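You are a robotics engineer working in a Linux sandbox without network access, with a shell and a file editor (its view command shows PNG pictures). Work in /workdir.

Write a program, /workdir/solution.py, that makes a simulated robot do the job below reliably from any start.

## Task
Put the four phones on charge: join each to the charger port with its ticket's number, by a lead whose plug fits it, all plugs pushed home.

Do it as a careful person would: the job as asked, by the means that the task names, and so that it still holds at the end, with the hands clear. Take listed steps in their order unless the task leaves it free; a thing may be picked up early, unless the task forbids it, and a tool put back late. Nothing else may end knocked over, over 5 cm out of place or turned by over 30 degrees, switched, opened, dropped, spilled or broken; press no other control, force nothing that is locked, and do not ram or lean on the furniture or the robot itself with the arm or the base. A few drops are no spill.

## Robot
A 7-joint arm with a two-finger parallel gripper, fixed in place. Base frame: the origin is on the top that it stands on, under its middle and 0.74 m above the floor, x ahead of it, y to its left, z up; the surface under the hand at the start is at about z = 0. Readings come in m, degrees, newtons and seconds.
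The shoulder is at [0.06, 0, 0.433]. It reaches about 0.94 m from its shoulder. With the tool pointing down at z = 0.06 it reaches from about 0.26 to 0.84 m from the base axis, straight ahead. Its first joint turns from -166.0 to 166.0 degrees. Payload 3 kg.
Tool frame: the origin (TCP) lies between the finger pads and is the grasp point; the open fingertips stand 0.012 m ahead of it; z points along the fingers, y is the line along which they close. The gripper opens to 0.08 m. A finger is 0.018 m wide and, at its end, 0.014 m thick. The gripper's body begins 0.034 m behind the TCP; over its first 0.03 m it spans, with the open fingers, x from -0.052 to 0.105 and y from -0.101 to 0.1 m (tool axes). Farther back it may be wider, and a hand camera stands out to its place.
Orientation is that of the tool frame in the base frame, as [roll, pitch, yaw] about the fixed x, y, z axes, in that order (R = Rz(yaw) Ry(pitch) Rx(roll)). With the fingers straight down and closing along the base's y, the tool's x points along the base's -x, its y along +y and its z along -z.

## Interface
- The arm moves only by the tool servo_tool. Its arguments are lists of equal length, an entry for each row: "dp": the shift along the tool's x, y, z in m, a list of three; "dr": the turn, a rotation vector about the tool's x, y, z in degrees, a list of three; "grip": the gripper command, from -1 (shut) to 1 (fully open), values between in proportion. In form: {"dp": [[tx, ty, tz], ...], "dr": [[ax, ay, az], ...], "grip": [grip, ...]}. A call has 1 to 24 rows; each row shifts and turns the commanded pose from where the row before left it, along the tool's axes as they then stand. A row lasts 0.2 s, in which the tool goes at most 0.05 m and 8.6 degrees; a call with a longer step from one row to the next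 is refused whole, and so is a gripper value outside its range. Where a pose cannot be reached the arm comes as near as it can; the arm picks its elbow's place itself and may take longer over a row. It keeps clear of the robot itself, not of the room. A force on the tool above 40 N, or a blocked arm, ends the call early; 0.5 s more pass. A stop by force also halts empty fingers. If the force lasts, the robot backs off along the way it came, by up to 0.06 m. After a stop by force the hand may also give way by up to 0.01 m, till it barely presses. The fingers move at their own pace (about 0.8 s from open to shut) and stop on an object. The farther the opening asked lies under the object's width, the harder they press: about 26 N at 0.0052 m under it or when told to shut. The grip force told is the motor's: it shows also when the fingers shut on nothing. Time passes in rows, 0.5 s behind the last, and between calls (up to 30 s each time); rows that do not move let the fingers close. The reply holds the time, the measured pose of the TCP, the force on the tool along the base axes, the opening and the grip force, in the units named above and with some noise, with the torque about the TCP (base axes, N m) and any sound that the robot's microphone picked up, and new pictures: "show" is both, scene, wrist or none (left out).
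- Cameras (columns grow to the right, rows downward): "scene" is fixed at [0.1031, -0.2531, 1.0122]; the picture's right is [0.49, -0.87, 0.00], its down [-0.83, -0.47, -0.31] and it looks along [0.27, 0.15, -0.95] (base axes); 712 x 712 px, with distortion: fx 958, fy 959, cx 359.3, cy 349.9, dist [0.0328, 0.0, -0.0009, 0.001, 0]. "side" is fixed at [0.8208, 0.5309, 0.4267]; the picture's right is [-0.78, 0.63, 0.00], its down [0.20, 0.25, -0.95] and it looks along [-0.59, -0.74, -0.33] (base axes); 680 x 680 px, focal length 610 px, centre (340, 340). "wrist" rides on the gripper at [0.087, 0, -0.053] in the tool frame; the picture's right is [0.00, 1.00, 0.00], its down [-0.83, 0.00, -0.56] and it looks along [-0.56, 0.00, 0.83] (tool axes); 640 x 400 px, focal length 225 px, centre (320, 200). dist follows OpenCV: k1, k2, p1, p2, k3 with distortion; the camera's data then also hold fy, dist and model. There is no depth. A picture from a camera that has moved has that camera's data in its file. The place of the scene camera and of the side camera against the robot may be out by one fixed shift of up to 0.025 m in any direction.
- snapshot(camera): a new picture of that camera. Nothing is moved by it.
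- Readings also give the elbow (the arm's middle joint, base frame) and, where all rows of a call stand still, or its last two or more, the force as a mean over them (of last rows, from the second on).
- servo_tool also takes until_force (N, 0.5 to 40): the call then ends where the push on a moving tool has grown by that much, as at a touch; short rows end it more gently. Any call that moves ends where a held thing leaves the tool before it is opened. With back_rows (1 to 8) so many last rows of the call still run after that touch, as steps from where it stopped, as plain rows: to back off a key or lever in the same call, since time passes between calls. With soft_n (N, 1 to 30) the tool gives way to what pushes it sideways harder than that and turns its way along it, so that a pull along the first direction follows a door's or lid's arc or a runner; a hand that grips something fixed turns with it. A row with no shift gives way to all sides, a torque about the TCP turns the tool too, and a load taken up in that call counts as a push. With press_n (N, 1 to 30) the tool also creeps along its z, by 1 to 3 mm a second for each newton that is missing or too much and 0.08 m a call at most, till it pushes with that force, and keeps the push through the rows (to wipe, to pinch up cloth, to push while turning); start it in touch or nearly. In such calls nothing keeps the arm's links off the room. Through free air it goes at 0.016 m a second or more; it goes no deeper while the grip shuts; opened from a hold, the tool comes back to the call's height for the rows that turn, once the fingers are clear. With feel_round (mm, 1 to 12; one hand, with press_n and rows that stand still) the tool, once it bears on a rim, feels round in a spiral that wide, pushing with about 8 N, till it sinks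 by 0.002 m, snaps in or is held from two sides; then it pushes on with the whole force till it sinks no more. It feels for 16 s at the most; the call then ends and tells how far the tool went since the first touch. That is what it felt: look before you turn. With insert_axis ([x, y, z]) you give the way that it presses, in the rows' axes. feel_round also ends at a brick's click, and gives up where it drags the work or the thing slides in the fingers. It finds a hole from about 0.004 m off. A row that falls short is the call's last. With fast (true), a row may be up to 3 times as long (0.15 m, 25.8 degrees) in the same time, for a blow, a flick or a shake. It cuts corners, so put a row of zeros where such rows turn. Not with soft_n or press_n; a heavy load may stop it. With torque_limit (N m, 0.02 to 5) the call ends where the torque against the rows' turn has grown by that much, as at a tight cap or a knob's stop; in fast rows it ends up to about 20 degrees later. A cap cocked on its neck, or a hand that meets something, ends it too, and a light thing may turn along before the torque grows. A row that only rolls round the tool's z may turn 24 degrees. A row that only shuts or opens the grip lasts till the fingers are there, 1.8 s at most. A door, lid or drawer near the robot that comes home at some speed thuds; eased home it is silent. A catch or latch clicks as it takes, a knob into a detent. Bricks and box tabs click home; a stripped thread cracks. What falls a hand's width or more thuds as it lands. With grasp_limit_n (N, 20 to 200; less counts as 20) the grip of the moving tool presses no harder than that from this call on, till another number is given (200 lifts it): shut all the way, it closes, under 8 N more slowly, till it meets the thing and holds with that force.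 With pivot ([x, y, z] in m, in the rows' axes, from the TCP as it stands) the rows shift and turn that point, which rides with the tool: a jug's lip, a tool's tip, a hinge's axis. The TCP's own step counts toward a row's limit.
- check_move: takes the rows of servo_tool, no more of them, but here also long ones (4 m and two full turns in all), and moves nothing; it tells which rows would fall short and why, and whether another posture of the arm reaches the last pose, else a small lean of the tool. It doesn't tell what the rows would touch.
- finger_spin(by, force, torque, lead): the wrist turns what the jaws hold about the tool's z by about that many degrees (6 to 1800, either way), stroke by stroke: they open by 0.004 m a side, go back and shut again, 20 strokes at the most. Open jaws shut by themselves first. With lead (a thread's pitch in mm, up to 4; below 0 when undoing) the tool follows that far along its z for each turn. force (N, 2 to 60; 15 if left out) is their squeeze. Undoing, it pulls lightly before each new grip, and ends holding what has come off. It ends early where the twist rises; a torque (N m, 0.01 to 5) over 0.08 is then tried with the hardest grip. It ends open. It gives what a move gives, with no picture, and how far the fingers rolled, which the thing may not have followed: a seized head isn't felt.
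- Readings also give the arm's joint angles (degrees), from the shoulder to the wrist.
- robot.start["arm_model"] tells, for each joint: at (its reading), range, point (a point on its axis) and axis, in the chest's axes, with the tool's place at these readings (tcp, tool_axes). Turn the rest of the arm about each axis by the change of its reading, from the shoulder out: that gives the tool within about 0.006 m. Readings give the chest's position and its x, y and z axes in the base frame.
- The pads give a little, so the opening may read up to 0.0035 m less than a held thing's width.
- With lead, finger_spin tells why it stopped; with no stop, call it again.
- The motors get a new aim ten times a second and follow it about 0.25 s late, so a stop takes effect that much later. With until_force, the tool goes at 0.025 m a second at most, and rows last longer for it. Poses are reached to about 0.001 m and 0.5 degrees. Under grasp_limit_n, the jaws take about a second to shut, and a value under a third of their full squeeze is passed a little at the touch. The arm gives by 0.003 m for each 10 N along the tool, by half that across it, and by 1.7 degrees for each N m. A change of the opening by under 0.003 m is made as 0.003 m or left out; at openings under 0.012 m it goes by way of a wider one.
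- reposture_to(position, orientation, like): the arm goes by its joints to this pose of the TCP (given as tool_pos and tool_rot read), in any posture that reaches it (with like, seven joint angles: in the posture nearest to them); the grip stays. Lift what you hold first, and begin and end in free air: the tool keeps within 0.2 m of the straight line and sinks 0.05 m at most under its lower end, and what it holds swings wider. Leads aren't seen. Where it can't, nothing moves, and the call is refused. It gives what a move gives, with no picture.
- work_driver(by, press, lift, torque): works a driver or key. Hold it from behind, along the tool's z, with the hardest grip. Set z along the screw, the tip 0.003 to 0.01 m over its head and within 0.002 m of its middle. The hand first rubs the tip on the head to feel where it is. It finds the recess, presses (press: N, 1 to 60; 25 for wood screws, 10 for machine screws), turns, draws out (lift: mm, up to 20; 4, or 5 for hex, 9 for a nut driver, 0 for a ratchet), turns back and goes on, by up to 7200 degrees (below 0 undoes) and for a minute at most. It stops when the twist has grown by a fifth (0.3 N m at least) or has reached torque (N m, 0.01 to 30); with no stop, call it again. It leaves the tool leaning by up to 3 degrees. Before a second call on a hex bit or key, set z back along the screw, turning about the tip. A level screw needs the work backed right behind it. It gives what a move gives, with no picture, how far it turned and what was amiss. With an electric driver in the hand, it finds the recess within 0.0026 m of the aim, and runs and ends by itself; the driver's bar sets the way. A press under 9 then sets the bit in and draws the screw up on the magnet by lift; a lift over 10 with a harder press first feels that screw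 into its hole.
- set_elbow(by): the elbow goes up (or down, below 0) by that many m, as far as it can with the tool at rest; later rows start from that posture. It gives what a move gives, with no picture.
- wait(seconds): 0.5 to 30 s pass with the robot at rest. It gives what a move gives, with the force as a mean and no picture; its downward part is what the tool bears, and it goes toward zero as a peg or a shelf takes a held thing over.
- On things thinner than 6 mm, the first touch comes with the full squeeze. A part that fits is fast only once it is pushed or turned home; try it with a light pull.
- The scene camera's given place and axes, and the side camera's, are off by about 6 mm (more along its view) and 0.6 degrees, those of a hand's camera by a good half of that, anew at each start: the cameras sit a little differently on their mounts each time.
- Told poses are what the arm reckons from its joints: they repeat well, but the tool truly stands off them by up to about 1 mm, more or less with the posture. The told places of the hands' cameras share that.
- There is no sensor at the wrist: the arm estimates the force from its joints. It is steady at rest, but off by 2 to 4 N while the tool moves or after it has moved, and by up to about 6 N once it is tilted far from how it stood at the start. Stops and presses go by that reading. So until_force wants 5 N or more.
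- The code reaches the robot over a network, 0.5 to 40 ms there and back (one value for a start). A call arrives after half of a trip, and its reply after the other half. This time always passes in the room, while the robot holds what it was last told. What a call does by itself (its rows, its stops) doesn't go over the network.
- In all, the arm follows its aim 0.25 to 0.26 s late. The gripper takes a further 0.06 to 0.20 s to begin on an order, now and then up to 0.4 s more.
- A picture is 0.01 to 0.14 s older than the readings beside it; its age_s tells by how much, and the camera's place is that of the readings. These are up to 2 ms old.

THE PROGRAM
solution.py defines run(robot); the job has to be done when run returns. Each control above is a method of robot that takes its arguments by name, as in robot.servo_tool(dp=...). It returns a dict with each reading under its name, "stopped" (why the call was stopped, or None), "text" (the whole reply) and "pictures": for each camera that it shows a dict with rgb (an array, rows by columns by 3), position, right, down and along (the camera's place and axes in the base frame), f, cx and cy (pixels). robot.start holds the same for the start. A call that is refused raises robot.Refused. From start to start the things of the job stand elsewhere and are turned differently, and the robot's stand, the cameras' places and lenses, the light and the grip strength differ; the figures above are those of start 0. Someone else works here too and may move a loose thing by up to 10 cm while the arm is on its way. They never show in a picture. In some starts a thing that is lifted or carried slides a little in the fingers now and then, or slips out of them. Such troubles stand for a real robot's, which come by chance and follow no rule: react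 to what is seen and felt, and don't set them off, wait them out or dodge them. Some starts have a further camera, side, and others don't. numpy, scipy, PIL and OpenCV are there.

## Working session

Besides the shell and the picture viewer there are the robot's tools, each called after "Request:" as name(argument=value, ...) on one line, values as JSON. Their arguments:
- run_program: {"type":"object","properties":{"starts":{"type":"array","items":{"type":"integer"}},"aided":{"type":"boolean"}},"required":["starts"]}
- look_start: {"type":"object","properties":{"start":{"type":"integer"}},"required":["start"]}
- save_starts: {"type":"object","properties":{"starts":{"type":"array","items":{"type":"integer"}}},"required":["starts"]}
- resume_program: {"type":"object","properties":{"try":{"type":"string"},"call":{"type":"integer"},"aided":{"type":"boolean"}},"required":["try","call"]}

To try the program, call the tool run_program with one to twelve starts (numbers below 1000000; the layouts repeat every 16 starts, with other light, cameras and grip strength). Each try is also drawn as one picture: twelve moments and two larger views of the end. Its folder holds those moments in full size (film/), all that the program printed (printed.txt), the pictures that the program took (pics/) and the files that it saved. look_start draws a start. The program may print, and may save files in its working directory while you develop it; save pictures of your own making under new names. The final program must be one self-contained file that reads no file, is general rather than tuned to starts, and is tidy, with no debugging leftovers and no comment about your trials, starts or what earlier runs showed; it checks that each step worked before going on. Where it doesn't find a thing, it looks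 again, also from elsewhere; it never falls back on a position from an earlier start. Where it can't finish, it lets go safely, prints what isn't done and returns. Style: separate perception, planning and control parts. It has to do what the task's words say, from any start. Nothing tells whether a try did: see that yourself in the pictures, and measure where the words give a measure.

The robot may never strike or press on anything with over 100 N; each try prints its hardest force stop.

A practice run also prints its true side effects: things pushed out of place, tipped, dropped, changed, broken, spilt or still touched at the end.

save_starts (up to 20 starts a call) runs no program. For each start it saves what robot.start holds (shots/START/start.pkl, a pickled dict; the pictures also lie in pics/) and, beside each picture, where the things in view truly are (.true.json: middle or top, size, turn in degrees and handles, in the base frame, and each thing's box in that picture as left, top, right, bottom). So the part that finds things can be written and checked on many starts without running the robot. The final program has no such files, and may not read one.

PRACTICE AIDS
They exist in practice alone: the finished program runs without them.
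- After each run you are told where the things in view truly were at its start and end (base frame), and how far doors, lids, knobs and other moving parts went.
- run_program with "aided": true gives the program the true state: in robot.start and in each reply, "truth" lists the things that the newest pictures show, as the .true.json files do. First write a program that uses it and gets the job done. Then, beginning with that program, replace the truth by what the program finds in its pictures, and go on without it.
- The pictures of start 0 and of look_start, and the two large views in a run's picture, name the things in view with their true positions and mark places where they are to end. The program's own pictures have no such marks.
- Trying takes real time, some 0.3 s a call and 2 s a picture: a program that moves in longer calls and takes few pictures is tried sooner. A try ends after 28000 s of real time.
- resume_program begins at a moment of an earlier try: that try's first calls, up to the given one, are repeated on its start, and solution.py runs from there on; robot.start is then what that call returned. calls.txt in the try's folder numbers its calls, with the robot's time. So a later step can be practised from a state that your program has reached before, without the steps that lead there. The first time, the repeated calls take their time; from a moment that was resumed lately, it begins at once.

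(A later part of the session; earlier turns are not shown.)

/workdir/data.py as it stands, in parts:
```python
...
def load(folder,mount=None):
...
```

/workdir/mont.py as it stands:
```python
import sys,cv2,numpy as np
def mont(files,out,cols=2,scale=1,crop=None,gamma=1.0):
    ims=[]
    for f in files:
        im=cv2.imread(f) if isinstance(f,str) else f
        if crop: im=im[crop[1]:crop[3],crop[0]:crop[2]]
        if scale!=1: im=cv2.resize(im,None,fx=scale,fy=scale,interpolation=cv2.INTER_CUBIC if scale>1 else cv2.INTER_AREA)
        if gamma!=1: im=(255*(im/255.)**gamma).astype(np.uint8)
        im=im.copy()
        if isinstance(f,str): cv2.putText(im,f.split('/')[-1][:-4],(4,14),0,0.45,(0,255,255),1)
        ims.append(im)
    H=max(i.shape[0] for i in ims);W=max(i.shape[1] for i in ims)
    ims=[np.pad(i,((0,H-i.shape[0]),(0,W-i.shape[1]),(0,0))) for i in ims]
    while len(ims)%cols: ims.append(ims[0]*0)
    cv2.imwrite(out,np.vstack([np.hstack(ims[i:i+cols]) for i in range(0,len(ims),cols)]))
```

```bash
cd /workdir && cat src/d_plugs.py src/e_plan.py
```

```text
# ======================================================================================
# Perception: plugs and cords
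# ======================================================================================

def mat_hue(views, rack):
    """log(blue / red) of the mat under this light, as the hand camera sees it."""
    grid = rack(plane_grid(np.array([0.0, 0.13, 0.0]), X, Y, (0.25, 0.1), 0.004))
    colours = np.concatenate([view.sample(grid)[view.shows(grid)] for view in views])
    return float(np.median(np.log((colours[:, 2] + 3) / (colours[:, 0] + 3))))


class MatView:
    """A view of the blue mat: its colours over the mat's, and how far a lead covers each pixel."""

    def __init__(self, view, hue):
        self.view = view
        rgb = cv2.GaussianBlur(view.rgb, (0, 0), 0.5) + 3
        smooth = cv2.GaussianBlur(rgb, (0, 0), 1.0)
        likeness = np.clip((np.log(smooth[..., 2] / smooth[..., 0]) - hue + 0.27) / 0.12, 0, 1)
        sunk = smooth[..., 1] < 0.7 * cv2.morphologyEx(smooth[..., 1], cv2.MORPH_CLOSE, np.ones((13, 13)))
        weight = cv2.erode((likeness * view.open_ground * ~sunk).astype(np.float32), np.ones((3, 3))) + 1e-6
        layers = np.dstack([rgb * weight[..., None], weight])
        total = sum(share * cv2.GaussianBlur(layers, (0, 0), sigma) for sigma, share in ((3.5, 1.0), (14, 0.08)))
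        self.tint = rgb / (total[..., :3] / total[..., 3:])
        cover = 1 - (self.tint[..., 2] - 0.67 * self.tint[..., 0]) / 0.33
        self.cover = cover / np.maximum(cv2.dilate(cover, np.ones((5, 5))), 1.0)


def colour_of(tint):
    """Lightness and hue, scaled so that sightings of one lead lie within about SAME_COLOUR."""
    return np.stack([np.sqrt(tint[..., 1]) / 0.1, np.arcsinh(10 * np.log(tint[..., 2] / tint[..., 1])) / 0.25], -1)


SAME_COLOUR = 2.6


@dataclass
class Plug:
    """A plug as seen: quality is the share of the picture around it that its outline explains."""
    kind: Kind
    pose: Pose
    colour: np.ndarray = None
    quality: float = 0.0

    @property
    def middle(self):
        return self.pose(-X * BODY_LENGTH / 2)


def plug_outline(kind, x, y, slope_x=0.0, slope_y=0.0):
    """How far rays pass outside the tip and outside the rest; they cross the plug's level at x, y."""
    def part(rear, front, width, thickness):
        rounded = np.where(width > thickness, 0.4 * thickness, thickness)
        seen = width + rounded * (np.sqrt(1 + slope_y ** 2) - 1) + (thickness - rounded) * np.abs(slope_y)
        side = np.abs(y) - seen / 2
        end = np.maximum(rear - x, x - front) - 0.4 * thickness * np.abs(slope_x)
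        return np.maximum(side, end)

    relief = np.interp(x, (-TAIL_LENGTH - 0.002, -TAIL_LENGTH, -BODY_LENGTH), (CORD_WIDTH, 0.0045, 0.006))
    rest = np.minimum(part(-BODY_LENGTH, 0.0, kind.width, kind.thickness), part(-1.0, -0.01, relief, relief))
    return part(-0.005, kind.tip_length, kind.tip_width, kind.tip_thickness), rest


def fit_plug(mat, kind, guess, spread, front=0.019):
    """The plug's pose that fits its outline best; spread tells how far it may be from the guess.

    Only what lies behind front (plug frame) is looked at.
    """
    view = mat.view
    box = view.project(guess([(x, y, 0) for x in (-0.038, 0.019) for y in (-0.015, 0.015)]))
    low, high = np.floor(box.min(0)).astype(int), np.ceil(box.max(0)).astype(int)
    pixels = np.stack(np.meshgrid(np.arange(max(low[0], 0), min(high[0], view.rgb.shape[1])),
                                  np.arange(max(low[1], 0), min(high[1], view.rgb.shape[0]))), -1).reshape(-1, 2)
    pixel_size = np.linalg.norm(guess.p - view.pose.p) / view.focal[0]

    def crossing(pose):
        ray, eye = rays @ pose.R, pose.inverse()(view.pose.p)
        slope = ray[:, :2] / np.minimum(ray[:, 2:], -0.2)
        return (*(eye[:2] - slope * eye[2]).T, *slope.T)

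    rays = view.rays(pixels)
    x, y = crossing(guess)[:2]
    keep = (x > -0.038) & (x < front) & (np.abs(y) < 0.015) & (view.open_ground[pixels[:, 1], pixels[:, 0]] > 0)
    if keep.sum() * pixel_size ** 2 < 0.0003:
        return Plug(kind, guess)
    (columns, rows), rays = pixels[keep].T, rays[keep]
    cover = mat.cover[rows, columns]
    spread = np.array(spread, float) * np.repeat([1.0, np.pi / 180], 3)
    free = np.diag(spread)[:, spread > 0]

    def misfit(values, blur):
        tip, rest = (expit(-1.7 * d / blur) for d in plug_outline(kind, *crossing(guess.nudged(free @ values[3:]))))
        ground, tip_cover, rest_cover = values[:3] + (0.0, 0.9, 0.9)
        model = ground + (rest_cover - ground) * rest + (tip_cover - ground) * np.maximum(tip - rest, 0)
        return np.concatenate([(model - cover) / 0.2, values[:3] * (10, 10, 1), values[3:] * 3])

    values = np.zeros(3 + free.shape[1])
    for blur in (max(0.0015, pixel_size), 0.9 * pixel_size):
        result = least_squares(misfit, values, loss="soft_l1", args=(blur,), max_nfev=15, ftol=1e-4)
        values = result.x
    pose = guess.nudged(free @ values[3:])
    errors = np.minimum(np.abs(result.fun[:len(cover)]) * 0.2, 1.0)
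    blank = np.minimum(np.abs(cover - np.median(cover)), 1.0)
    top = pose(plane_grid(np.array([-0.009, 0.0, 0.003]), X, Y, (0.006, 0.001), 0.001))
    colour = colour_of(np.median(view.sample(top, mat.tint).reshape(-1, 3), 0))
    return Plug(kind, pose, colour, 1 - (errors ** 2).sum() / (blank ** 2).sum())


LYING = (0.004, 0.004, 0.0, 0.0, 0.0, 12.0)


def plug_templates(step):
    """For each kind and heading, weights that answer to a plug whose body lies in their middle."""
    offsets = plane_grid(np.zeros(3), X, Y, (0.03, 0.03), step)
    for kind, heading in itertools.product(KINDS, range(0, 360, 10)):
        x, y, _ = np.moveaxis(offsets @ turn(Z, heading) - X * BODY_LENGTH / 2, -1, 0)
        gap = np.where(x > -0.04, np.minimum(*plug_outline(kind, x, y)), 1.0)
        zones = (((gap < 0) & (x > 0), 0.15), ((gap < 0) & (x <= -BODY_LENGTH), 0.1),
                 ((gap < 0) & (x <= 0) & (x > -BODY_LENGTH) & (np.abs(y) > 0.002), 0.75),
                 ((gap > 0.002) & (gap < 0.006) & (x > -0.028), -1.0))
        yield heading, sum(zone * share / zone.sum() for zone, share in zones).astype(np.float32)


def is_whole(mat, plug):
    """Whether all of the plug is in sight and its body is as broad as it should be."""
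    corners = plug.pose([(x, y, 0) for x in (-TAIL_LENGTH, plug.kind.tip_length) for y in (-0.004, 0.004)])
    along = np.linspace(-0.019, -0.003, 5)
    flanks = plug.pose([[(x, side * (plug.kind.width / 2 - 0.0011), 0) for x in along] for side in (-1, 1)])
    filled = mat.view.sample(flanks, mat.cover)
    return mat.view.shows(corners).all() and filled.mean(1).min() > 0.52 and filled.mean(0).min() > 0.45


def find_plugs(mat, rack, middle, half):
    """The loose plugs in a part of the mat (rack frame)."""
    grid = plane_grid(np.array([middle[0], middle[1], 0.004]), X, Y, half, 0.001)
    seen = mat.view.shows(rack(grid))
    cover = np.where(seen, np.clip(mat.view.sample(rack(grid), mat.cover), 0, 1), 0.3).astype(np.float32)
    best, headings = np.zeros_like(cover), np.zeros_like(cover)
    for heading, template in plug_templates(0.001):
        score = cv2.filter2D(cover, -1, template) * seen
        headings[score > best] = heading
        best = np.maximum(best, score)
    plugs = []
    for row, column in np.argwhere((best > 0.4) & (best == ndimage.maximum_filter(best, 15))):
        middle = rack * level_pose(grid[row, column], headings[row, column])
        for kinds, flips in (((FLAT,), (0,)), (KINDS, (0, 180)), (KINDS, (0,))):
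            fits = [fit_plug(mat, kind, middle * level_pose(np.zeros(3), flip) * level_pose(X * BODY_LENGTH / 2, 0),
                             LYING) for kind in kinds for flip in flips]
            plug = max(fits, key=lambda fit: fit.quality)
            middle = Pose(plug.middle, plug.pose.R)
        if plug.quality > 0.7 and is_whole(mat, plug):
            plugs.append(plug)
    return distinct(plugs)


def distinct(plugs):
    """Of several sightings at one place, the best."""
    kept = []
    for plug in sorted(plugs, key=lambda plug: -plug.quality):
        if all(np.linalg.norm(plug.middle - other.middle) > 0.009 for other in kept):
            kept.append(plug)
    return kept


def trace_cord(mat, plug, length=0.36):
    """Points on the mat along the cord behind a plug, as far as it can be followed."""
    view, step = mat.view, CORD_STEP
    points = list(view.on_level(view.project(plug.pose([(-TAIL_LENGTH + step, 0, 0), (-TAIL_LENGTH, 0, 0)])), 0.002))
    bends = np.radians(np.arange(-24, 25, 3))[:, None] + np.radians([-14, -7, 0, 7, 14])[:, None, None] * np.arange(4)
    colour = colour_of(np.median(view.sample(plug.pose(-np.linspace(0.026, 0.04, 8)[:, None] * X), mat.tint), 0))
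    doubt = 0
    while len(points) * step < length and doubt < 5:
        angles = np.radians(heading_of(points[-1] - points[-2])) + bends.reshape(-1, 4)
        ahead = np.stack([np.cos(angles), np.sin(angles), 0 * angles], -1)
        arcs = points[-1] + np.cumsum(ahead * step, 1)
        middle, left, right = (np.clip(view.sample(arcs + np.cross(Z, ahead) * side, mat.cover), 0, 1)
                               for side in (0.0, 0.0042, -0.0042))
        alike = np.exp(-np.sum((colour_of(view.sample(arcs, mat.tint)) - colour) ** 2, -1) / SAME_COLOUR ** 2)
        ridge = (middle - (left + right) / 3) * (0.05 + 0.95 * alike) * view.shows(arcs)
        best = np.argmax(ridge @ (1.5, 1.0, 0.8, 0.6) - 0.5 * np.abs(bends.reshape(-1, 4)).mean(1))
        doubt = doubt + 1 if ridge[best, 0] < 0.18 else 0
        points.append(arcs[best, 0])
    return np.array(points[:len(points) - doubt])


# ======================================================================================
# Planning: which plug goes where, and in which order
# ======================================================================================

@dataclass(eq=False)
class Socket:
    """A charger port or a phone's socket. roll is what the hand needs to get there past the robot's plate."""
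    name: str
    kind: Kind
    place: np.ndarray
    roll: float = 0.0

    def seat(self, rack):
        """The pose of a plug that is home in it."""
        return rack * level_pose(self.place, -90.0)


@dataclass(eq=False)
class End:
    """One plug of a lead: where it was last seen, where it belongs and where it sits."""
    colour: np.ndarray
    kind: Kind
    seen: Plug = None
    other: "End" = None
    socket: Socket = None
    sits_in: Socket = None
    turns: int = 0

    def matches(self, plug):
        return plug.kind is self.kind and np.linalg.norm(plug.colour - self.colour) < SAME_COLOUR


def sort_into_leads(plugs, kinds):
    """The phone ends of the leads, one for each of the kinds, from sightings; None if a lead is missing."""
    groups = []
    for plug in sorted(distinct(plugs), key=lambda plug: -plug.quality):
        group = min(groups, key=lambda group: np.linalg.norm(group[0].colour - plug.colour), default=None)
        if group is None or np.linalg.norm(group[0].colour - plug.colour) > SAME_COLOUR:
            groups.append([plug])
        elif len(group) == 1 and (group[0].kind is WIDE) != (plug.kind is WIDE):
            group.append(plug)
    groups = sorted(groups, key=lambda group: -sum(plug.quality for plug in group))[:len(kinds)]
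    if len(groups) < len(kinds):
        return None
    ends = []
    clash = [[any(plug.kind not in (WIDE, kind) for plug in group) for kind in kinds] for group in groups]
    for row, column in zip(*linear_sum_assignment(clash)):
        if clash[row][column]:
            return None
        colour = np.mean([plug.colour for plug in groups[row]], 0)
        small, wide = (End(colour, kind, next((plug for plug in groups[row] if plug.kind is kind), None))
                       for kind in (kinds[column], WIDE))
        small.other, wide.other = wide, small
        ends.append(small)
    return ends


def helper_for(phone, phones):
    """A socket of the same kind, in easy reach, that can hold a plug while the hand takes a new grip."""
    return next((other for other in phones if other.kind is phone.kind and other.roll == 0), None)


def share_out(ends, phones, ports, rack):
    """Gives each lead a phone that it fits and that phone's port, and returns all plugs in working order."""
    def way(end, *sockets):
        stops = [(end.seen or end.other.seen).middle] + [rack(socket.place) for socket in sockets if socket]
        return np.linalg.norm(np.diff(stops, axis=0), axis=1).sum()

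    cost = np.array([[way(end, phone.roll and helper_for(phone, phones), phone) ** 2 + way(end.other, port) ** 2
                      + 100 * (end.kind is not phone.kind) for phone, port in zip(phones, ports)] for end in ends])
    for row, column in zip(*linear_sum_assignment(cost)):
        ends[row].socket, ends[row].other.socket = phones[column], ports[column]
    # A rolled hand sweeps low past the neighbouring sockets, so those plugs go first.
    rolled = sorted((end for end in ends if end.socket.roll), key=lambda end: rack(end.socket.place)[0])
    plain = sorted((end for end in ends if not end.socket.roll), key=lambda end: way(end, end.socket))
    return rolled + [end.other for end in rolled] + [each for end in plain for each in (end.other, end)]


# ======================================================================================
# Planning: room for the hand, grips, and places on the mat
# ======================================================================================

def box_points(low, high, spacing=0.017):
    axes = [np.linspace(a, b, max(2, int(np.ceil((b - a) / spacing)) + 1)) for a, b in zip(low, high)]
    return np.array(list(itertools.product(*axes)))


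HAND_POINTS = np.vstack([box_points((-0.018, -0.101, -0.09), (0.018, 0.101, -0.034)),
                         box_points((-0.052, -0.02, -0.07), (-0.02, 0.02, -0.034)),
                         box_points((0.07, -0.016, -0.07), (0.105, 0.016, -0.038))])
ROBOT_PLATE = ((-0.3, -0.13, 0.06), (0.14, 0.21, 0.1))
RACK_BOXES = (((-0.245, -0.16, 0.0), (0.245, 0.008, 0.028)), ((-0.24, -0.15, 0.0), (0.24, 0.0, 0.043)),
              ((-0.07, -0.085, 0.0), (0.07, 0.0, 0.065)))
TOUCH_GAP = 0.001


def gap_to(points, box):
    return np.linalg.norm(np.maximum(np.maximum(box[0] - points, points - box[1]), 0), axis=1).min()


def has_room(hand, opening, rack, taken):
    """Whether the hand stands clear of the robot's plate, the mat, the rack and the plugs in it."""
    body = hand(HAND_POINTS)
    finger = np.vstack([FINGER, box_points((-0.009, 0, -0.009), (0.009, 0.014, 0.012), 0.007)]) + Y * opening / 2
    points = rack.inverse()(np.vstack([body, hand(finger), hand(finger * (1, -1, 1))]))
    plugs = [(socket.place - (0.008, 0.0, 0.012), socket.place + (0.008, 0.045, 0.005)) for socket in taken]
    return (gap_to(body, ROBOT_PLATE) > 0.007 and body[:, 2].min() > 0.011
            and all(gap_to(points, box) > 0.003 for box in (*RACK_BOXES, *plugs)))


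def fingertip_drop(lean):
    return 0.012 * np.cos(np.radians(lean)) + 0.009 * abs(np.sin(np.radians(lean)))


def hand_on_mat(point, heading, lean):
    """The hand over a point, with its fingertips just on the mat."""
    return Pose(np.array([point[0], point[1], fingertip_drop(lean)]), hand_axes(heading, lean))


@dataclass
class Grip:
    """A way to take hold of something on the mat; held is the thing's pose in the tool frame."""
    hand: Pose
    opening: float
    lean: float
    cost: float
    held: Pose = None
    along: int = 0


def finger_clutter(mat, point, heading, skew, width, opening):
    """The share of the ground under the two fingers on which some other cord or plug lies."""
    ahead, aside = np.meshgrid(np.arange(-0.011, 0.0111, 0.001), np.arange(0.0, opening / 2 + 0.0155, 0.001))
    shares = []
    for side in (-1, 1):
        offsets = np.stack([ahead, side * aside, 0 * ahead], -1)
        offsets = offsets[np.abs(offsets @ turn(Z, -skew)[:, 1]) > width / 2 + 0.002]
        points = level_pose([point[0], point[1], 0.003], heading)(offsets)
        shares.append(np.mean(np.where(mat.view.shows(points), mat.view.sample(points, mat.cover) > 0.6, 0.2)))
    return max(shares)


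def plug_grips(mat, plug, rack, taken):
    """Grips on a lying plug's body, with the camera toward its tip; the best first."""
    kind, grips = plug.kind, []
    for lean, skew in itertools.product((8, 20, 32), (0, -14, 14, -28, 28)):
        back = 0.012 * np.sin(np.radians(lean)) + 0.009 * np.cos(np.radians(lean)) + 0.003
        point, heading = plug.pose(-X * back), heading_of(plug.pose.R[:, 0]) + skew
        opening = kind.width + 0.007 + BODY_LENGTH * abs(np.sin(np.radians(skew)))
        hand = hand_on_mat(point, heading, lean)
        clutter = finger_clutter(mat, point, heading, skew, kind.width, opening)
        if clutter < 0.05 and abs(wrist_turn(hand)) < 160 and has_room(hand, opening, rack, taken):
            lying = level_pose([point[0], point[1], kind.thickness / 2], heading) * level_pose(X * back, 0.0)
            grips.append(Grip(hand, opening, lean, lean / 20 + abs(skew) / 14 + 30 * clutter, hand.inverse() * lying))
    return sorted(grips, key=lambda grip: grip.cost)


def cord_grips(mat, cord, usable, rack, taken):
    """Pinches of a traced cord at its usable points; the best first."""
    grips = []
    for along in usable[::2]:
        run = heading_of(cord[max(along - 2, 0)] - cord[min(along + 2, len(cord) - 1)])
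        for skew in (0, -22, 22, -42, 42):
            opening = 0.013 + 0.02 * abs(np.tan(np.radians(skew)))
            clutter = finger_clutter(mat, cord[along], run + skew, skew, 0.0055, opening)
            for flip, lean in itertools.product((0, 180), (6, 25, -12)) if clutter < 0.05 else ():
                hand = hand_on_mat(cord[along], run + skew + flip, lean)
                if abs(wrist_turn(hand)) < 155 and has_room(hand, opening, rack, taken):
                    cost = along / 10 + abs(skew) / 22 + abs(lean - 6) / 20 + flip / 180 + 30 * clutter
                    grips.append(Grip(hand, opening, lean, cost, along=along))
    return sorted(grips, key=lambda grip: grip.cost)


def tail_grip(roll):
    """The rolled hand's pose, in a plug's frame, for holding it by its round strain relief."""
    axes = hand_axes(0.0, 10.0, roll)
    return Pose(-X * (TAIL_LENGTH + 0.0005) - axes[:, 2] * 0.0065, axes)


class Ground:
    """What lies where on the mat in front of the rack, as last seen."""

    def __init__(self, rack):
        self.rack = rack
        self.grid = plane_grid(np.array([0.02, 0.14, 0.002]), X, Y, (0.4, 0.2), 0.002)
        self.covered = np.full(self.grid.shape[:2], 0.3)

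    def update(self, mat):
        points = self.rack(self.grid)
        seen = mat.view.shows(points)
        self.covered[seen] = mat.view.sample(points, mat.cover)[seen] > 0.6

    def spots(self):
        """Places where a plug could be laid and taken up again, and how crowded each is."""
        crowding = ndimage.gaussian_filter(self.covered, 9)[::8, ::8]
        grid = self.grid[::8, ::8]
        good = (grid[..., 1] > 0.075) & (grid[..., 1] < 0.25) & (grid[..., 0] < 0.32) & (self.rack(grid)[..., 0] > 0.31)
        return self.rack(grid[good]), crowding[good]

    def free_spot(self, near, anchor=None):
        """A clear place close to near, and within the cord's length of anchor."""
        spots, crowding = self.spots()
        cost = 6 * crowding + np.linalg.norm(spots - near, axis=1)
        if anchor is not None:
            cost += np.linalg.norm(spots - anchor, axis=1) > CORD_LENGTH - 0.11
        return spots[np.argmin(cost)]

    def tows(self, chain, anchor, slack):
        """Places to draw the chain's last point to, so that its first comes to lie well; the best first.

        The last point must stay within slack of anchor.
        """
        spots, crowding = self.spots()
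        ways = np.linalg.norm(spots - chain[-1], axis=1)
        keep = (ways > 0.04) & (ways < 0.26) & (True if anchor is None else np.linalg.norm(spots - anchor, axis=1) < slack)
        goals, chains = spots[keep], np.repeat(chain[None], keep.sum(), 0)
        links = np.linalg.norm(np.diff(chain, axis=0), axis=1)
        for share in np.linspace(0, 1, 30):
            chains[:, -1] = chain[-1] + (goals - chain[-1]) * share
            for k in range(len(chain) - 2, -1, -1):
                link = chains[:, k] - chains[:, k + 1]
                length = np.linalg.norm(link, axis=1, keepdims=True) + 1e-9
                chains[:, k] = chains[:, k + 1] + link * np.minimum(links[k] / length, 1)
        gaps = np.linalg.norm(chains[:, :1] - spots, axis=2)
        cost = 6 * crowding[gaps.argmin(1)] + 3 * crowding[keep] + 8 * gaps.min(1) + ways[keep]
        return goals[np.argsort(cost)]
```

```bash
cd /workdir && sed -n 1,400p runs/008_start20/log.txt | awk '/^>> advance/{c++} c>=1 && c<=2' | cut -c1-200
```

```text
>> advance [End(flat,[13.800000190734863, -6.0])] call 32 t 30.5
34 find t 38.5 [0.5361, 0.3026, 0.1071] [179.9, -34.1, -89.9] F [0.1, -0.3, 0.2] w 0.0799  
35 find snapshot
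<< find  = [mat,Plug(flat,[0.5372, 0.251, 0.004],-89,q0.94)]
41 take t 46.9 [0.5365, 0.2534, 0.0433] [180.0, -8.0, -89.0] F [-0.3, 0.6, -0.6] w 0.0195  
42 touch_mat t 47.6 [0.5368, 0.2527, 0.0251] [180.0, -8.0, -89.0] F [-0.1, 0.7, 0.3] w 0.0195  
43 touch_mat t 50.0 [0.5371, 0.2534, 0.0135] [180.0, -8.1, -89.0] F [-0.8, 0.4, 0.0] w 0.0195  stopped in row 9: the force on the tool changed by as much as was aske
<< touch_mat  = 0.0004
44 take t 50.7 [0.5369, 0.2532, 0.0143] [180.0, -8.0, -89.0] F [-0.5, 1.0, -0.5] w 0.0195  
45 take t 51.7 [0.5369, 0.2532, 0.0142] [180.0, -8.0, -89.0] F [-0.5, 1.0, -0.5] w 0.0108  
<< take [[Grip(lean 8,h-89,along 0,cost 0.4)],[0.0098,0.0128],0.0010] = Grip(lean 8,h-89,along 0,cost 0.4)
46 advance t 53.0 [0.5361, 0.2687, 0.0541] [180.0, -8.1, -89.0] F [0.2, 0.1, -1.5] w 0.0108  
48 carry t 55.4 [0.6356, 0.2004, 0.0625] [-180.0, -8.1, -89.9] F [-0.6, 0.9, -0.5] w 0.0108  
49 measure_held snapshot
<< measure_held [End(flat,[13.800000190734863, -6.0]),P[12.0, 0.0, 11.9]] = P[12.9, 0.9, 12.0]
50 plug_in t 57.2 [0.6364, 0.1616, 0.0449] [-180.0, -8.1, -89.9] F [-0.6, 0.6, -0.3] w 0.0108  
51 plug_in t 59.4 [0.6368, 0.1557, 0.0457] [-179.9, -7.8, -89.8] F [-0.1, 1.9, -1.0] w 0.0108  stopped in row 8: the force on the tool changed by as much as was aske
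52 plug_in t 60.4 [0.6361, 0.1632, 0.0454] [-179.9, -7.9, -89.8] F [0.1, -0.7, -1.5] w 0.0108  
53 plug_in t 61.3 [0.6368, 0.1618, 0.0453] [-179.9, -7.9, -89.8] F [-0.1, 0.3, -1.2] w 0.0108  
54 plug_in t 63.4 [0.6368, 0.1557, 0.0455] [-179.9, -7.9, -89.8] F [0.2, 2.2, -0.7] w 0.0108  stopped in row 8: the force on the tool changed by as much as was aske
55 plug_in t 64.3 [0.6367, 0.1635, 0.0452] [-179.9, -7.9, -89.8] F [0.0, 0.0, -1.1] w 0.0108  
56 plug_in t 65.3 [0.6369, 0.1622, 0.0445] [-179.9, -7.9, -89.8] F [0.1, 0.7, -0.6] w 0.0108  
57 plug_in t 67.3 [0.6367, 0.1556, 0.0448] [-179.9, -7.9, -89.8] F [-0.1, 1.6, -0.3] w 0.0108  stopped in row 8: the force on the tool changed by as much as was aske
58 plug_in t 69.4 [0.6367, 0.1547, 0.0446] [-179.5, -7.8, -89.8] F [0.6, -1.6, 0.8] w 0.0108  stopped in row 8: the force on the tool changed by as much as was aske
59 plug_in t 71.7 [0.6368, 0.1495, 0.0453] [-179.6, -7.2, -89.5] F [3.7, 22.9, -1.7] w 0.0108 snap 
<< plug_in  = True
60 advance t 73.7 [0.6368, 0.1497, 0.045] [-179.6, -7.2, -89.6] F [-0.1, 1.0, 0.0] w 0.0158  
61 advance t 74.7 [0.636, 0.1428, 0.0687] [-180.0, -8.2, -90.0] F [-0.1, 0.7, -0.3] w 0.0158  
>> advance [End(flat,[13.800000190734863, -6.0])] call 61 t 74.7
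63 draw_out t 76.7 [0.6479, 0.1747, 0.0638] [157.7, -9.2, -86.5] F [1.1, 0.0, 2.1] w 0.0197  
64 draw_out t 78.2 [0.6386, 0.1704, 0.041] [157.7, -9.2, -86.5] F [0.4, 1.7, 1.0] w 0.0197  
65 draw_out t 79.4 [0.6388, 0.1704, 0.041] [157.7, -9.2, -86.5] F [1.0, 1.6, 1.0] w 0.0039  
66 draw_out t 81.5 [0.639, 0.2005, 0.0414] [157.7, -9.2, -86.5] F [0.4, -0.6, 1.3] w 0.0038 pop 
<< draw_out  = P[32.0, 0.3, 12.3]
68 carry t 86.1 [0.2456, 0.2216, 0.0655] [157.7, -9.2, -86.5] F [1.1, 1.8, 0.1] w 0.0038  
69 measure_held snapshot
<< measure_held [End(flat,[13.800000190734863, -6.0]),P[32.0, 0.3, 12.3]] = P[31.2, 0.4, 12.2]
70 plug_in t 88.2 [0.2463, 0.1814, 0.0416] [157.7, -9.2, -86.5] F [0.2, 1.5, 1.3] w 0.0038  
71 plug_in t 90.0 [0.246, 0.176, 0.0409] [157.7, -9.2, -86.5] F [0.0, 0.9, 0.5] w 0.0038  stopped in row 6: the force on the tool changed by as much as was aske
72 plug_in t 90.9 [0.2462, 0.1831, 0.0412] [157.7, -9.2, -86.5] F [0.5, 0.2, 1.4] w 0.0038  
73 plug_in t 91.9 [0.2456, 0.1814, 0.0414] [157.7, -9.2, -86.5] F [0.8, 0.5, 1.2] w 0.0038  
74 plug_in t 93.7 [0.2461, 0.1764, 0.0419] [157.7, -9.2, -86.5] F [0.3, 0.2, 0.6] w 0.0038  stopped in row 6: the force on the tool changed by as much as was aske
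75 plug_in t 94.6 [0.2463, 0.1826, 0.0417] [157.7, -9.2, -86.5] F [-0.2, -0.1, 1.2] w 0.0038  
76 plug_in t 95.6 [0.2463, 0.1808, 0.0411] [157.7, -9.2, -86.5] F [0.0, 0.7, 1.6] w 0.0038  
77 plug_in t 97.4 [0.2461, 0.176, 0.0407] [157.7, -9.2, -86.5] F [-0.6, 0.0, 1.7] w 0.0036  stopped in row 6: the force on the tool changed by as much as was aske
78 plug_in t 98.3 [0.2463, 0.1828, 0.0408] [157.7, -9.2, -86.5] F [0.0, -1.5, 1.0] w 0.0036  
79 plug_in t 99.3 [0.2477, 0.1814, 0.0418] [157.7, -9.2, -86.5] F [-0.1, 0.0, 0.9] w 0.0036  
80 plug_in t 100.9 [0.2474, 0.1773, 0.0416] [157.7, -9.2, -86.5] F [-0.3, 1.1, 1.0] w 0.0039  stopped in row 5: the force on the tool changed by as much as was aske
81 plug_in t 101.6 [0.2477, 0.1829, 0.0424] [157.7, -9.2, -86.5] F [-0.2, -0.2, 1.3] w 0.0039  
82 plug_in t 102.6 [0.2453, 0.181, 0.0423] [157.7, -9.2, -86.5] F [-0.1, 1.0, 0.7] w 0.0039  
83 plug_in t 104.3 [0.2453, 0.1769, 0.042] [157.7, -9.2, -86.5] F [-0.3, 0.3, 0.2] w 0.0041  stopped in row 6: the force on the tool changed by as much as was aske
84 plug_in t 105.0 [0.2456, 0.1827, 0.0417] [157.7, -9.2, -86.5] F [-0.5, -0.8, 0.2] w 0.0041  
85 plug_in t 106.0 [0.2464, 0.1807, 0.0439] [157.7, -9.2, -86.5] F [-0.3, -0.1, 0.7] w 0.0041  
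86 plug_in t 107.4 [0.2465, 0.1781, 0.0439] [157.7, -9.2, -86.5] F [-0.1, 1.4, 0.4] w 0.0041  stopped in row 4: the force on the tool changed by as much as was aske
87 plug_in t 108.2 [0.2463, 0.1826, 0.0438] [157.7, -9.2, -86.5] F [0.0, -0.2, 0.5] w 0.0041  
88 plug_in t 109.1 [0.2464, 0.1805, 0.0397] [157.7, -9.2, -86.5] F [0.3, 1.0, 0.9] w 0.0041  
89 plug_in t 110.6 [0.2461, 0.1781, 0.04] [157.7, -9.2, -86.5] F [0.3, 1.5, 0.7] w 0.0041  stopped in row 5: the force on the tool changed by as much as was aske
90 plug_in t 111.4 [0.2465, 0.1823, 0.0398] [157.7, -9.2, -86.5] F [0.4, 0.2, 0.7] w 0.0041  
91 plug_in t 112.5 [0.2463, 0.2074, 0.0396] [157.7, -9.2, -86.5] F [-0.2, -0.2, 0.3] w 0.0041  
<< plug_in  = False
>> lay_down [End(flat,[13.800000190734863, -6.0])] call 91 t 112.5
92 lay_down t 114.9 [0.4138, 0.2546, 0.0717] [-179.9, -11.8, -90.0] F [-1.0, 0.4, -1.3] w 0.0041  
93 touch_mat t 116.0 [0.4136, 0.2693, 0.0307] [-179.9, -11.8, -90.1] F [-0.4, 0.5, 0.5] w 0.0041  
94 touch_mat t 118.8 [0.4133, 0.2695, 0.0139] [-179.9, -11.8, -90.0] F [0.4, 1.2, 1.5] w 0.0041  stopped in row 10: the force on the tool changed by as much as was ask
<< touch_mat  = -0.0027
95 lay_down t 119.8 [0.4133, 0.2695, 0.0139] [-179.9, -11.8, -90.0] F [0.5, 1.3, 1.4] w 0.022  
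96 lay_down t 120.7 [0.4133, 0.2682, 0.0386] [-179.9, -11.8, -90.0] F [0.7, 0.9, -0.9] w 0.022  
```

```bash
cd /workdir && cat data.py t4.py t7.py | head -90; python3 - <<'E'
import pickle
L=pickle.load(open('runs/008_start20/log.pkl','rb'))
print(len(L))
for i,(c,t,l) in enumerate(L):
    if c=='snapshot' and t=='measure_held':
        print(i,l.keys()); 
        for t in l['truth']: print(t)
        break
E
```

```text
import pickle,numpy as np
from core import *
def tool_of(l): return Pose(np.array(l['tool_pos'],float),Rotation.from_euler('xyz',l['tool_rot'],degrees=True).as_matrix())
def load(folder,mount=None):
    L=pickle.load(open(f'runs/{folder}/log.pkl','rb'));out=[];last=None;T={}
    for name,tag,l in L:
        if 'tool_pos' in l: last=l
        for t in l.get('truth') or []: T[t['name']]=t
        p=(l.get('pictures') or {}).get('wrist')
        if p is not None and name!='start':
            v=View(p,tool_of(last),last['gripper_width'],mount);v.tag=tag;v.truth=dict(T);v.picture=p;out.append(v)
    return out
R7=[16,17,19,25,26,28]
def calibrated(s,run='007'):
    vs=load(f'{run}_start{s}');V={v.tag:v for v in vs}
    rack,mount,n,e=fit_rack([V[k] for k in 'ABCED'],spot_rack(V['A']))
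    for v in vs: v.pose=v.told.nudged(mount)
    return V,rack,mount
from data import *
import time,sys
np.set_printoptions(precision=2,suppress=True,linewidth=200)
KN={k.name:k for k in KINDS}
def true_plug(t):
    k=KN[t['name'].split()[1]];P=level_pose(t['centre'],t['yaw']+90)
    return P.shifted(P.R[:,0]*((TAIL_LENGTH+k.tip_length)/2-k.tip_length))
def report(plugs,v,tag,T):
    for p in plugs:
        n,t=min(T.items(),key=lambda e:np.linalg.norm(np.array(e[1]['centre'])-p.middle))
        tp=true_plug(t);e=tp.inverse()*p.pose
        ok=np.linalg.norm(e.p)<.012
        print(tag,n[:-5] if ok else 'FALSE',p.kind.name,'' if not ok or p.kind.name in n else 'WRONGKIND',e.p[:2]*1000,'%.0f'%heading_of(e.R[:,0]),'q %.2f'%p.quality,'%.2f'%p.dbg[0],p.dbg[1])
if __name__=='__main__':
  for s in map(int,sys.argv[1:]):
    V,rack,mount=calibrated(s);hue=mat_hue([V['S1'],V['S2']],rack)
    T={n:t for n,t in list(V.values())[-1].truth.items() if 'plug' in n}
    for k,x in (('S1',-.10),('S2',.16)):
        t=time.time();m=MatView(V[k],hue);ps=find_plugs(m,rack,(x,.12),(.24,.16));report(ps,V[k],f'{s} {k}',T)
    print('%.1fs'%(time.time()-t))
from t4 import *
from mont import mont
ims=[]
def patch(v,m,p,txt=''):
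    g=plane_grid(np.array([-.012,0,0]),-Y,-X,(.022,.036),.0003)
    a=v.sample(p.pose(g))[...,::-1].astype(np.uint8)
    c=np.repeat((np.clip(v.sample(p.pose(g),m.cover)*.8+.15,0,1)*255).astype(np.uint8)[...,None],3,2)
    c[~v.shows(p.pose(g)),0]=255
    d=np.minimum(*plug_outline(p.kind,g[...,0],g[...,1]));c[np.abs(d)<.00016]=(0,0,255)
    cv2.putText(a,'%.2f '%p.quality+txt,(2,14),0,.45,(0,255,255),1)
    return np.vstack([a,c])
if __name__=='__main__':
  for s,ks in ((17,['S1']),(25,['S1','grey wide']),(26,['S1','white wide','black round'])):
    V,rack,mount=calibrated(s);hue=mat_hue([V['S1'],V['S2']],rack)
    T={n:t for n,t in list(V.values())[-1].truth.items() if 'plug' in n}
    for k in ks:
        v=V[k];c=rack.inverse()(v.pose.p);half=(.24,.16) if k[0]=='S' else (.09,.07)
        m=MatView(v,hue)
        for p in find_plugs(m,rack,c[:2]+(0,.02*(k[0]=='S')),half):
            n,t=min(T.items(),key=lambda e:np.linalg.norm(np.array(e[1]['centre'])-p.middle))
            e=true_plug(t).inverse()*p.pose;ok=np.linalg.norm(e.p)<.007
            if (not ok and p.quality>.8) or (ok and (p.kind.name not in n or p.quality<.85)): ims.append(patch(v,m,p,f'{s} {k[:4]}'))
  mont(ims,'dbg/a.png',cols=len(ims))
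1107
29 dict_keys(['stopped', 'text', 'taken', 'truth', 'pictures'])
{'name': 'black charging lead', 'centre': [0.697, 0.353, 0.002], 'corners': [[0.678, 0.43, 0.002], [0.663, 0.255, 0.004], [0.719, 0.251, 0.004], [0.726, 0.427, 0.002]], 'top_z': 0.004}
{'name': 'black wide plug', 'centre': [0.662, 0.235, 0.004], 'size': [0.016, 0.008, 0.041], 'yaw': 176.0, 'tilt': 90, 'foot_top_z': [0.0, 0.008]}
{'name': 'black round plug', 'centre': [0.717, 0.229, 0.004], 'size': [0.01, 0.009, 0.046], 'yaw': 176.0, 'tilt': 90, 'foot_top_z': [0.0, 0.009]}
{'name': 'white charging lead', 'centre': [0.575, 0.334, 0.014], 'corners': [[0.562, 0.408, 0.002], [0.483, 0.267, 0.004], [0.635, 0.216, 0.052], [0.617, 0.386, 0.005]], 'top_z': 0.052}
{'name': 'white wide plug', 'centre': [0.482, 0.248, 0.004], 'size': [0.016, 0.008, 0.041], 'yaw': 176.0, 'tilt': 90, 'foot_top_z': [0.0, 0.008]}
{'name': 'white flat plug', 'centre': [0.635, 0.198, 0.052], 'size': [0.012, 0.008, 0.038], 'yaw': -180.0, 'tilt': 90, 'foot_top_z': [0.048, 0.056]}
{'name': 'grey charging lead', 'centre': [0.324, 0.321, 0.002], 'corners': [[0.335, 0.399, 0.002], [0.289, 0.392, 0.002], [0.313, 0.217, 0.004], [0.368, 0.226, 0.004]], 'top_z': 0.004}
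{'name': 'grey wide plug', 'centre': [0.371, 0.207, 0.004], 'size': [0.016, 0.008, 0.041], 'yaw': -171.0, 'tilt': 90, 'foot_top_z': [0.0, 0.008]}
{'name': 'grey round plug', 'centre': [0.316, 0.196, 0.004], 'size': [0.01, 0.009, 0.046], 'yaw': -171.0, 'tilt': 90, 'foot_top_z': [0.0, 0.009]}
{'name': 'orange charging lead', 'centre': [0.194, 0.396, 0.002], 'corners': [[0.193, 0.475, 0.002], [0.148, 0.461, 0.002], [0.197, 0.292, 0.004], [0.25, 0.308, 0.004]], 'top_z': 0.004}
{'name': 'orange wide plug', 'centre': [0.256, 0.29, 0.004], 'size': [0.016, 0.008, 0.041], 'yaw': -163.0, 'tilt': 90, 'foot_top_z': [0.0, 0.008]}
{'name': 'orange flat plug', 'centre': [0.202, 0.274, 0.004], 'size': [0.012, 0.008, 0.038], 'yaw': -163.0, 'tilt': 90, 'foot_top_z': [0.0, 0.008]}
{'name': 'black customer phone', 'centre': [0.637, 0.066, 0.035], 'size': [0.068, 0.138, 0.014], 'yaw': 180.0, 'tilt': 0, 'foot_top_z': [0.028, 0.042]}
{'name': 'blue customer phone', 'centre': [0.558, 0.079, 0.035], 'size': [0.048, 0.112, 0.014], 'yaw': 180.0, 'tilt': 0, 'foot_top_z': [0.028, 0.042]}
{'name': 'red customer phone', 'centre': [0.322, 0.079, 0.035], 'size': [0.048, 0.112, 0.014], 'yaw': 180.0, 'tilt': 0, 'foot_top_z': [0.028, 0.042]}
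{'name': 'white customer phone', 'centre': [0.243, 0.066, 0.035], 'size': [0.068, 0.138, 0.014], 'yaw': 180.0, 'tilt': 0, 'foot_top_z': [0.028, 0.042]}
```

```bash
cd /workdir && cat src/b_camera.py src/c_rack.py
```

```text
# ======================================================================================
# Perception: pictures
# ======================================================================================

class View:
    """A picture and its camera; mount is the correction to the camera's told pose."""

    def __init__(self, picture, tool=None, opening=None, mount=None):
        self.rgb = np.asarray(picture["rgb"], np.float32)[..., :3]
        u, _, vt = np.linalg.svd(np.array([picture["right"], picture["down"], picture["along"]], float).T)
        self.told = Pose(np.array(picture["position"], float), u @ vt)
        self.pose = self.told if mount is None else self.told.nudged(mount)
        self.focal = np.array([picture["f"], picture.get("fy", picture["f"])], float)
        self.centre = np.array([picture["cx"], picture["cy"]], float)
        self.k1 = float(picture.get("dist", [0.0])[0])
        self.tool, self.opening = tool, opening

    def project(self, points, pose=None):
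        pose = pose or self.pose
        q = (np.asarray(points, float) - pose.p) @ pose.R
        q = q[..., :2] / np.maximum(q[..., 2:], 1e-3)
        return q * (1 + self.k1 * (q * q).sum(-1, keepdims=True)) * self.focal + self.centre

    def rays(self, pixels):
        q = (np.asarray(pixels, float) - self.centre) / self.focal
        q = q / (1 + self.k1 * (q * q).sum(-1, keepdims=True))
        return np.concatenate([q, np.ones_like(q[..., :1])], -1) @ self.pose.R.T

    def on_level(self, pixels, z):
        """Where the rays of these pixels meet the height z."""
        ray = self.rays(pixels)
        return self.pose.p + ray * (z - self.pose.p[2]) / np.minimum(ray[..., 2:], -1e-3)

    def inside(self, pixels, margin=2.0):
        size = np.array(self.rgb.shape[1::-1]) - 1
        return np.all((pixels >= margin) & (pixels <= size - margin), -1)

    @cached_property
    def open_ground(self):
        """1 where the picture shows the room, 0 where it shows the hand."""
        mask = np.ones(self.rgb.shape[:2], np.float32)
        if self.tool is not None:
            for side in (-1, 1):
                corners = (FINGER + Y * self.opening / 2) * (1, side, 1)
                outline = cv2.convexHull(np.round(self.project(self.tool(corners))).astype(np.int32))
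                cv2.fillConvexPoly(mask, outline, 0.0)
            mask[int(self.project(self.tool(PALM_EDGE))[1]):] = 0.0
            mask = cv2.erode(mask, np.ones((7, 7), np.uint8))
        return mask

    def shows(self, points):
        pixels = self.project(points)
        ahead = (points - self.pose.p) @ self.pose.R[:, 2] > 0.02
        return ahead & self.inside(pixels) & (sample_image(self.open_ground, pixels) > 0.5)

    def sample(self, points, image=None):
        return sample_image(self.rgb if image is None else image, self.project(points))


def sample_image(image, pixels):
    """The image's values at an array of (column, row) places."""
    flat = np.asarray(pixels, np.float32).reshape(-1, pixels.shape[-2] if pixels.ndim > 1 else 1, 2)
    values = cv2.remap(image, flat[..., 0], flat[..., 1], cv2.INTER_LINEAR, borderMode=cv2.BORDER_REPLICATE)
    return values.reshape(pixels.shape[:-1] + image.shape[2:])


def plane_grid(centre, right, down, half, step):
    """Points of a picture laid on a plane."""
    u, v = (np.arange(-round(h / step), round(h / step) + 1) * step for h in half)
    return centre + u[None, :, None] * right + v[:, None, None] * down



# ======================================================================================
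# Perception: the rack, its tickets and sockets, and the hand camera's mount
# ======================================================================================

LABELS = np.array([(x, LABEL_Y, LABEL_Z) for x in PORT_X])
TICKETS = np.array([(x, y, TICKET_Z) for x, y in CRADLES])


def bright_squares(view):
    """Pixel centres of bright patches on a dark ground that have about a number label's size."""
    value = cv2.GaussianBlur(view.rgb.max(2), (0, 0), 0.6)
    found = []
    for level in np.geomspace(45, 225, 12):
        outlines, _ = cv2.findContours((value > level).astype(np.uint8), cv2.RETR_LIST, cv2.CHAIN_APPROX_NONE)
        for outline in outlines:
            if not 24 <= len(outline) <= 700:
                continue
            hull = view.on_level(cv2.convexHull(outline)[:, 0], 0.055)[:, :2].astype(np.float32) * 1000
            (x, y), sides, _ = cv2.minAreaRect(hull)
            if min(sides) < 21 or max(sides) > 42 or cv2.contourArea(hull) < 0.8 * sides[0] * sides[1]:
                continue
            centre = np.array([x / 1000, y / 1000, 0.055])
            if all(np.linalg.norm(centre - other) > 0.012 for other in found):
                found.append(centre)
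    return view.project(np.array(found).reshape(-1, 3))


def spot_rack(view):
    """The rack's rough pose from its row of port labels and the tickets beside it, or None."""
    pixels = bright_squares(view)
    high, low = view.on_level(pixels, LABEL_Z)[:, :2], view.on_level(pixels, TICKET_Z)[:, :2]
    model = np.vstack([LABELS, TICKETS])[:, :2]
    best, best_score = None, 5.5
    for a, b in itertools.permutations(range(len(pixels)), 2):
        for i, j in itertools.combinations(range(4), 2):
            if abs(np.linalg.norm(high[a] - high[b]) - (PORT_X[i] - PORT_X[j])) > 0.005:
                continue
            seen, known = high[[a, b]], model[[i, j]]
            for _ in range(2):
                pose = fit_level_pose(known, seen)
                expected = pose(np.c_[model, np.zeros(8)])[:, :2]
                options = np.array([high] * 4 + [low] * 4)
                gaps = np.linalg.norm(options - expected[:, None], axis=2)
                hit = gaps.min(1) < np.repeat([0.007, 0.014], 4)
                if hit.sum() < 2:
                    break
                seen, known = options[np.arange(8), gaps.argmin(1)][hit], model[hit]
            score = hit.sum() - 10 * gaps.min(1)[hit].sum()
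            if score > best_score and hit[:4].sum() >= 3:
                best, best_score = fit_level_pose(known, seen), score
    return best


def fit_level_pose(known, seen):
    a, b = known - known.mean(0), seen - seen.mean(0)
    heading = np.degrees(np.arctan2((a[:, 0] * b[:, 1] - a[:, 1] * b[:, 0]).sum(), (a * b).sum()))
    axes = turn(Z, heading)
    return Pose(np.append(seen.mean(0) - axes[:2, :2] @ known.mean(0), 0.0), axes)


def locate_square(view, rack, centre, half):
    """The pixel at the middle of a label that lies near centre (rack frame), or None."""
    step, reach = 0.00025, 0.007
    for _ in range(2):
        grid = rack(plane_grid(centre, X, Y, np.add(half, reach + 0.002), step))
        patch = np.sqrt(view.sample(grid).max(2))
        shift, sharpness = [], []
        for axis in (0, 1):
            middle, band = patch.shape[axis] // 2, int(0.6 * half[1 - axis] / step)
            profile = np.take(patch, range(middle - band, middle + band + 1), axis).mean(axis)
            slope = ndimage.gaussian_filter1d(profile, 2.0, order=1)
            tries = len(slope) // 2 + np.arange(-int(reach / step), int(reach / step) + 1)
            span = int(round(half[axis] / step))
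            best = tries[np.argmax(np.minimum(slope[tries - span], -slope[tries + span]))]
            edges = []
            for sign in (-1, 1):
                near = best + sign * span + np.arange(-4, 5)
                weight = np.maximum(-sign * slope[near] - 0.5 * np.max(-sign * slope[near]), 1e-9)
                edges.append(near @ weight / weight.sum())
                sharpness.append(np.max(-sign * slope[near]))
            shift.append((np.mean(edges) - len(slope) // 2) * step)
        centre, reach = centre + np.append(shift, 0.0), 0.0015
    corners = rack(centre + np.array([(i, j, 0) for i in (-1, 1) for j in (-1, 1)]) * np.append(half, 0))
    if min(sharpness) < max(0.15, 0.4 * max(sharpness)) or not view.shows(corners).all():
        return None
    return view.project(rack(centre))


def fit_rack(views, rack):
    """The rack's pose and the camera's mount that explain the labels and tickets in all views.

    Also gives how many of them were used and how well they fit (pixels).
    """
    squares = np.vstack([LABELS, TICKETS])
    halves = [LABEL_HALF] * 4 + [TICKET_HALF] * 4
    spread = np.concatenate([[0.02, 0.02, 3.0], [0.003] * 3, [0.008] * 3, [0.001] * 8, [0.0002] * 3 * len(views)])
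    start, values = rack, np.zeros(len(spread))

    def unpack(values):
        v = values * spread
        places = squares + np.pad(v[9:17].reshape(4, 2), ((4, 0), (0, 1)))
        cameras = [view.told.nudged(v[3:9]).shifted(wobble) for view, wobble in zip(views, v[17:].reshape(-1, 3))]
        return start * level_pose([v[0], v[1], 0.0], v[2]), v[3:9], places, cameras

    def misfit(values):
        rack, _, places, cameras = unpack(values)
        pixels = [view.project(rack(places), camera) for view, camera in zip(views, cameras)]
        return np.concatenate([(pixels[i][k] - pixel) / 0.2 for i, k, pixel in seen] + [values])

    for _ in range(2):
        seen = [(i, k, locate_square(view, rack, squares[k], halves[k])) for i, view in enumerate(views) for k in range(8)]
        seen = [entry for entry in seen if entry[2] is not None]
        values = least_squares(misfit, values, loss="soft_l1", f_scale=2.0).x
        rack, mount, places, _ = unpack(values)
        for view in views:
            view.pose = view.told.nudged(mount)
    errors = misfit(values)[:2 * len(seen)] * 0.2
    return rack, mount, len(seen), float(np.median(np.abs(errors))) if seen else np.inf


def read_square(views, rack, centre, half):
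    """The digit on a label, cut to its own box, and the label's hue; None if no view shows it."""
    readings = []
    for view in views:
        pixel = locate_square(view, rack, centre, half)
        if pixel is None:
            continue
        patch = view.sample(plane_grid(view.on_level(pixel, centre[2]), *rack.R.T[:2], np.subtract(half, 0.002), 0.0005))
        paper = np.percentile(patch.reshape(-1, 3), 75, axis=0)
        ink = np.clip(1 - patch.sum(2) / paper.sum(), 0, 1)
        rows, columns = np.nonzero(ink > 0.6 * ink.max())
        digit = cv2.resize(ink[rows.min():rows.max() + 1, columns.min():columns.max() + 1], (16, 24))
        readings.append(np.concatenate([unit((digit - digit.mean()).ravel()), unit(paper)]))
    return np.median(readings, 0) if readings else None


def match_tickets(views, rack):
    """For each cradle, the port whose label shows the ticket's number; None if that isn't certain."""
    labels = [read_square(views, rack, centre, LABEL_HALF) for centre in LABELS]
    tickets = [read_square(views, rack, centre, TICKET_HALF) for centre in TICKETS]
    if any(label is None for label in labels):
        return None
    unlike = np.array([[1.0 if ticket is None else np.sum((ticket - label) ** 2) for label in labels]
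                       for ticket in tickets])
    cradles, ports = linear_sum_assignment(np.minimum(unlike, 0.6))
    return list(ports) if np.sum(unlike[cradles, ports] < 0.6) >= 3 else None


def read_socket(view, rack, x):
    """The kind of a phone's socket near x and its true x (rack frame), or None if it isn't made out."""
    step = 0.0001
    grid = rack(plane_grid(np.array([x, 0.0, SOCKET_Z + 0.0004]), X, Z, (0.013, 0.0018), step))
    if not view.shows(grid).all():
        return None
    patch = np.log(view.sample(grid) + 10)
    across = grid.shape[1] // 2
    found = []
    for kind, half in ((FLAT, 54), (ROUND, 29)):
        for middle in range(across - 35, across + 36):
            away = np.abs(np.arange(grid.shape[1]) - middle)
            face = patch[:, (away > half + 8) & (away < half + 24)]
            colour = face.mean((0, 1))
            contrast = (np.linalg.norm(patch[:, away < half] - colour, axis=2).mean()
                        - np.linalg.norm(face - colour, axis=2).mean())
            window = patch[:, away < half + 16]
            lopsided = np.linalg.norm(window - window[:, ::-1], axis=2).mean()
            found.append((contrast - lopsided, kind, x + (middle - across) * step))
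    score, kind, x = max(found, key=lambda entry: entry[0])
    return (kind, x) if score > 0.1 else None
```

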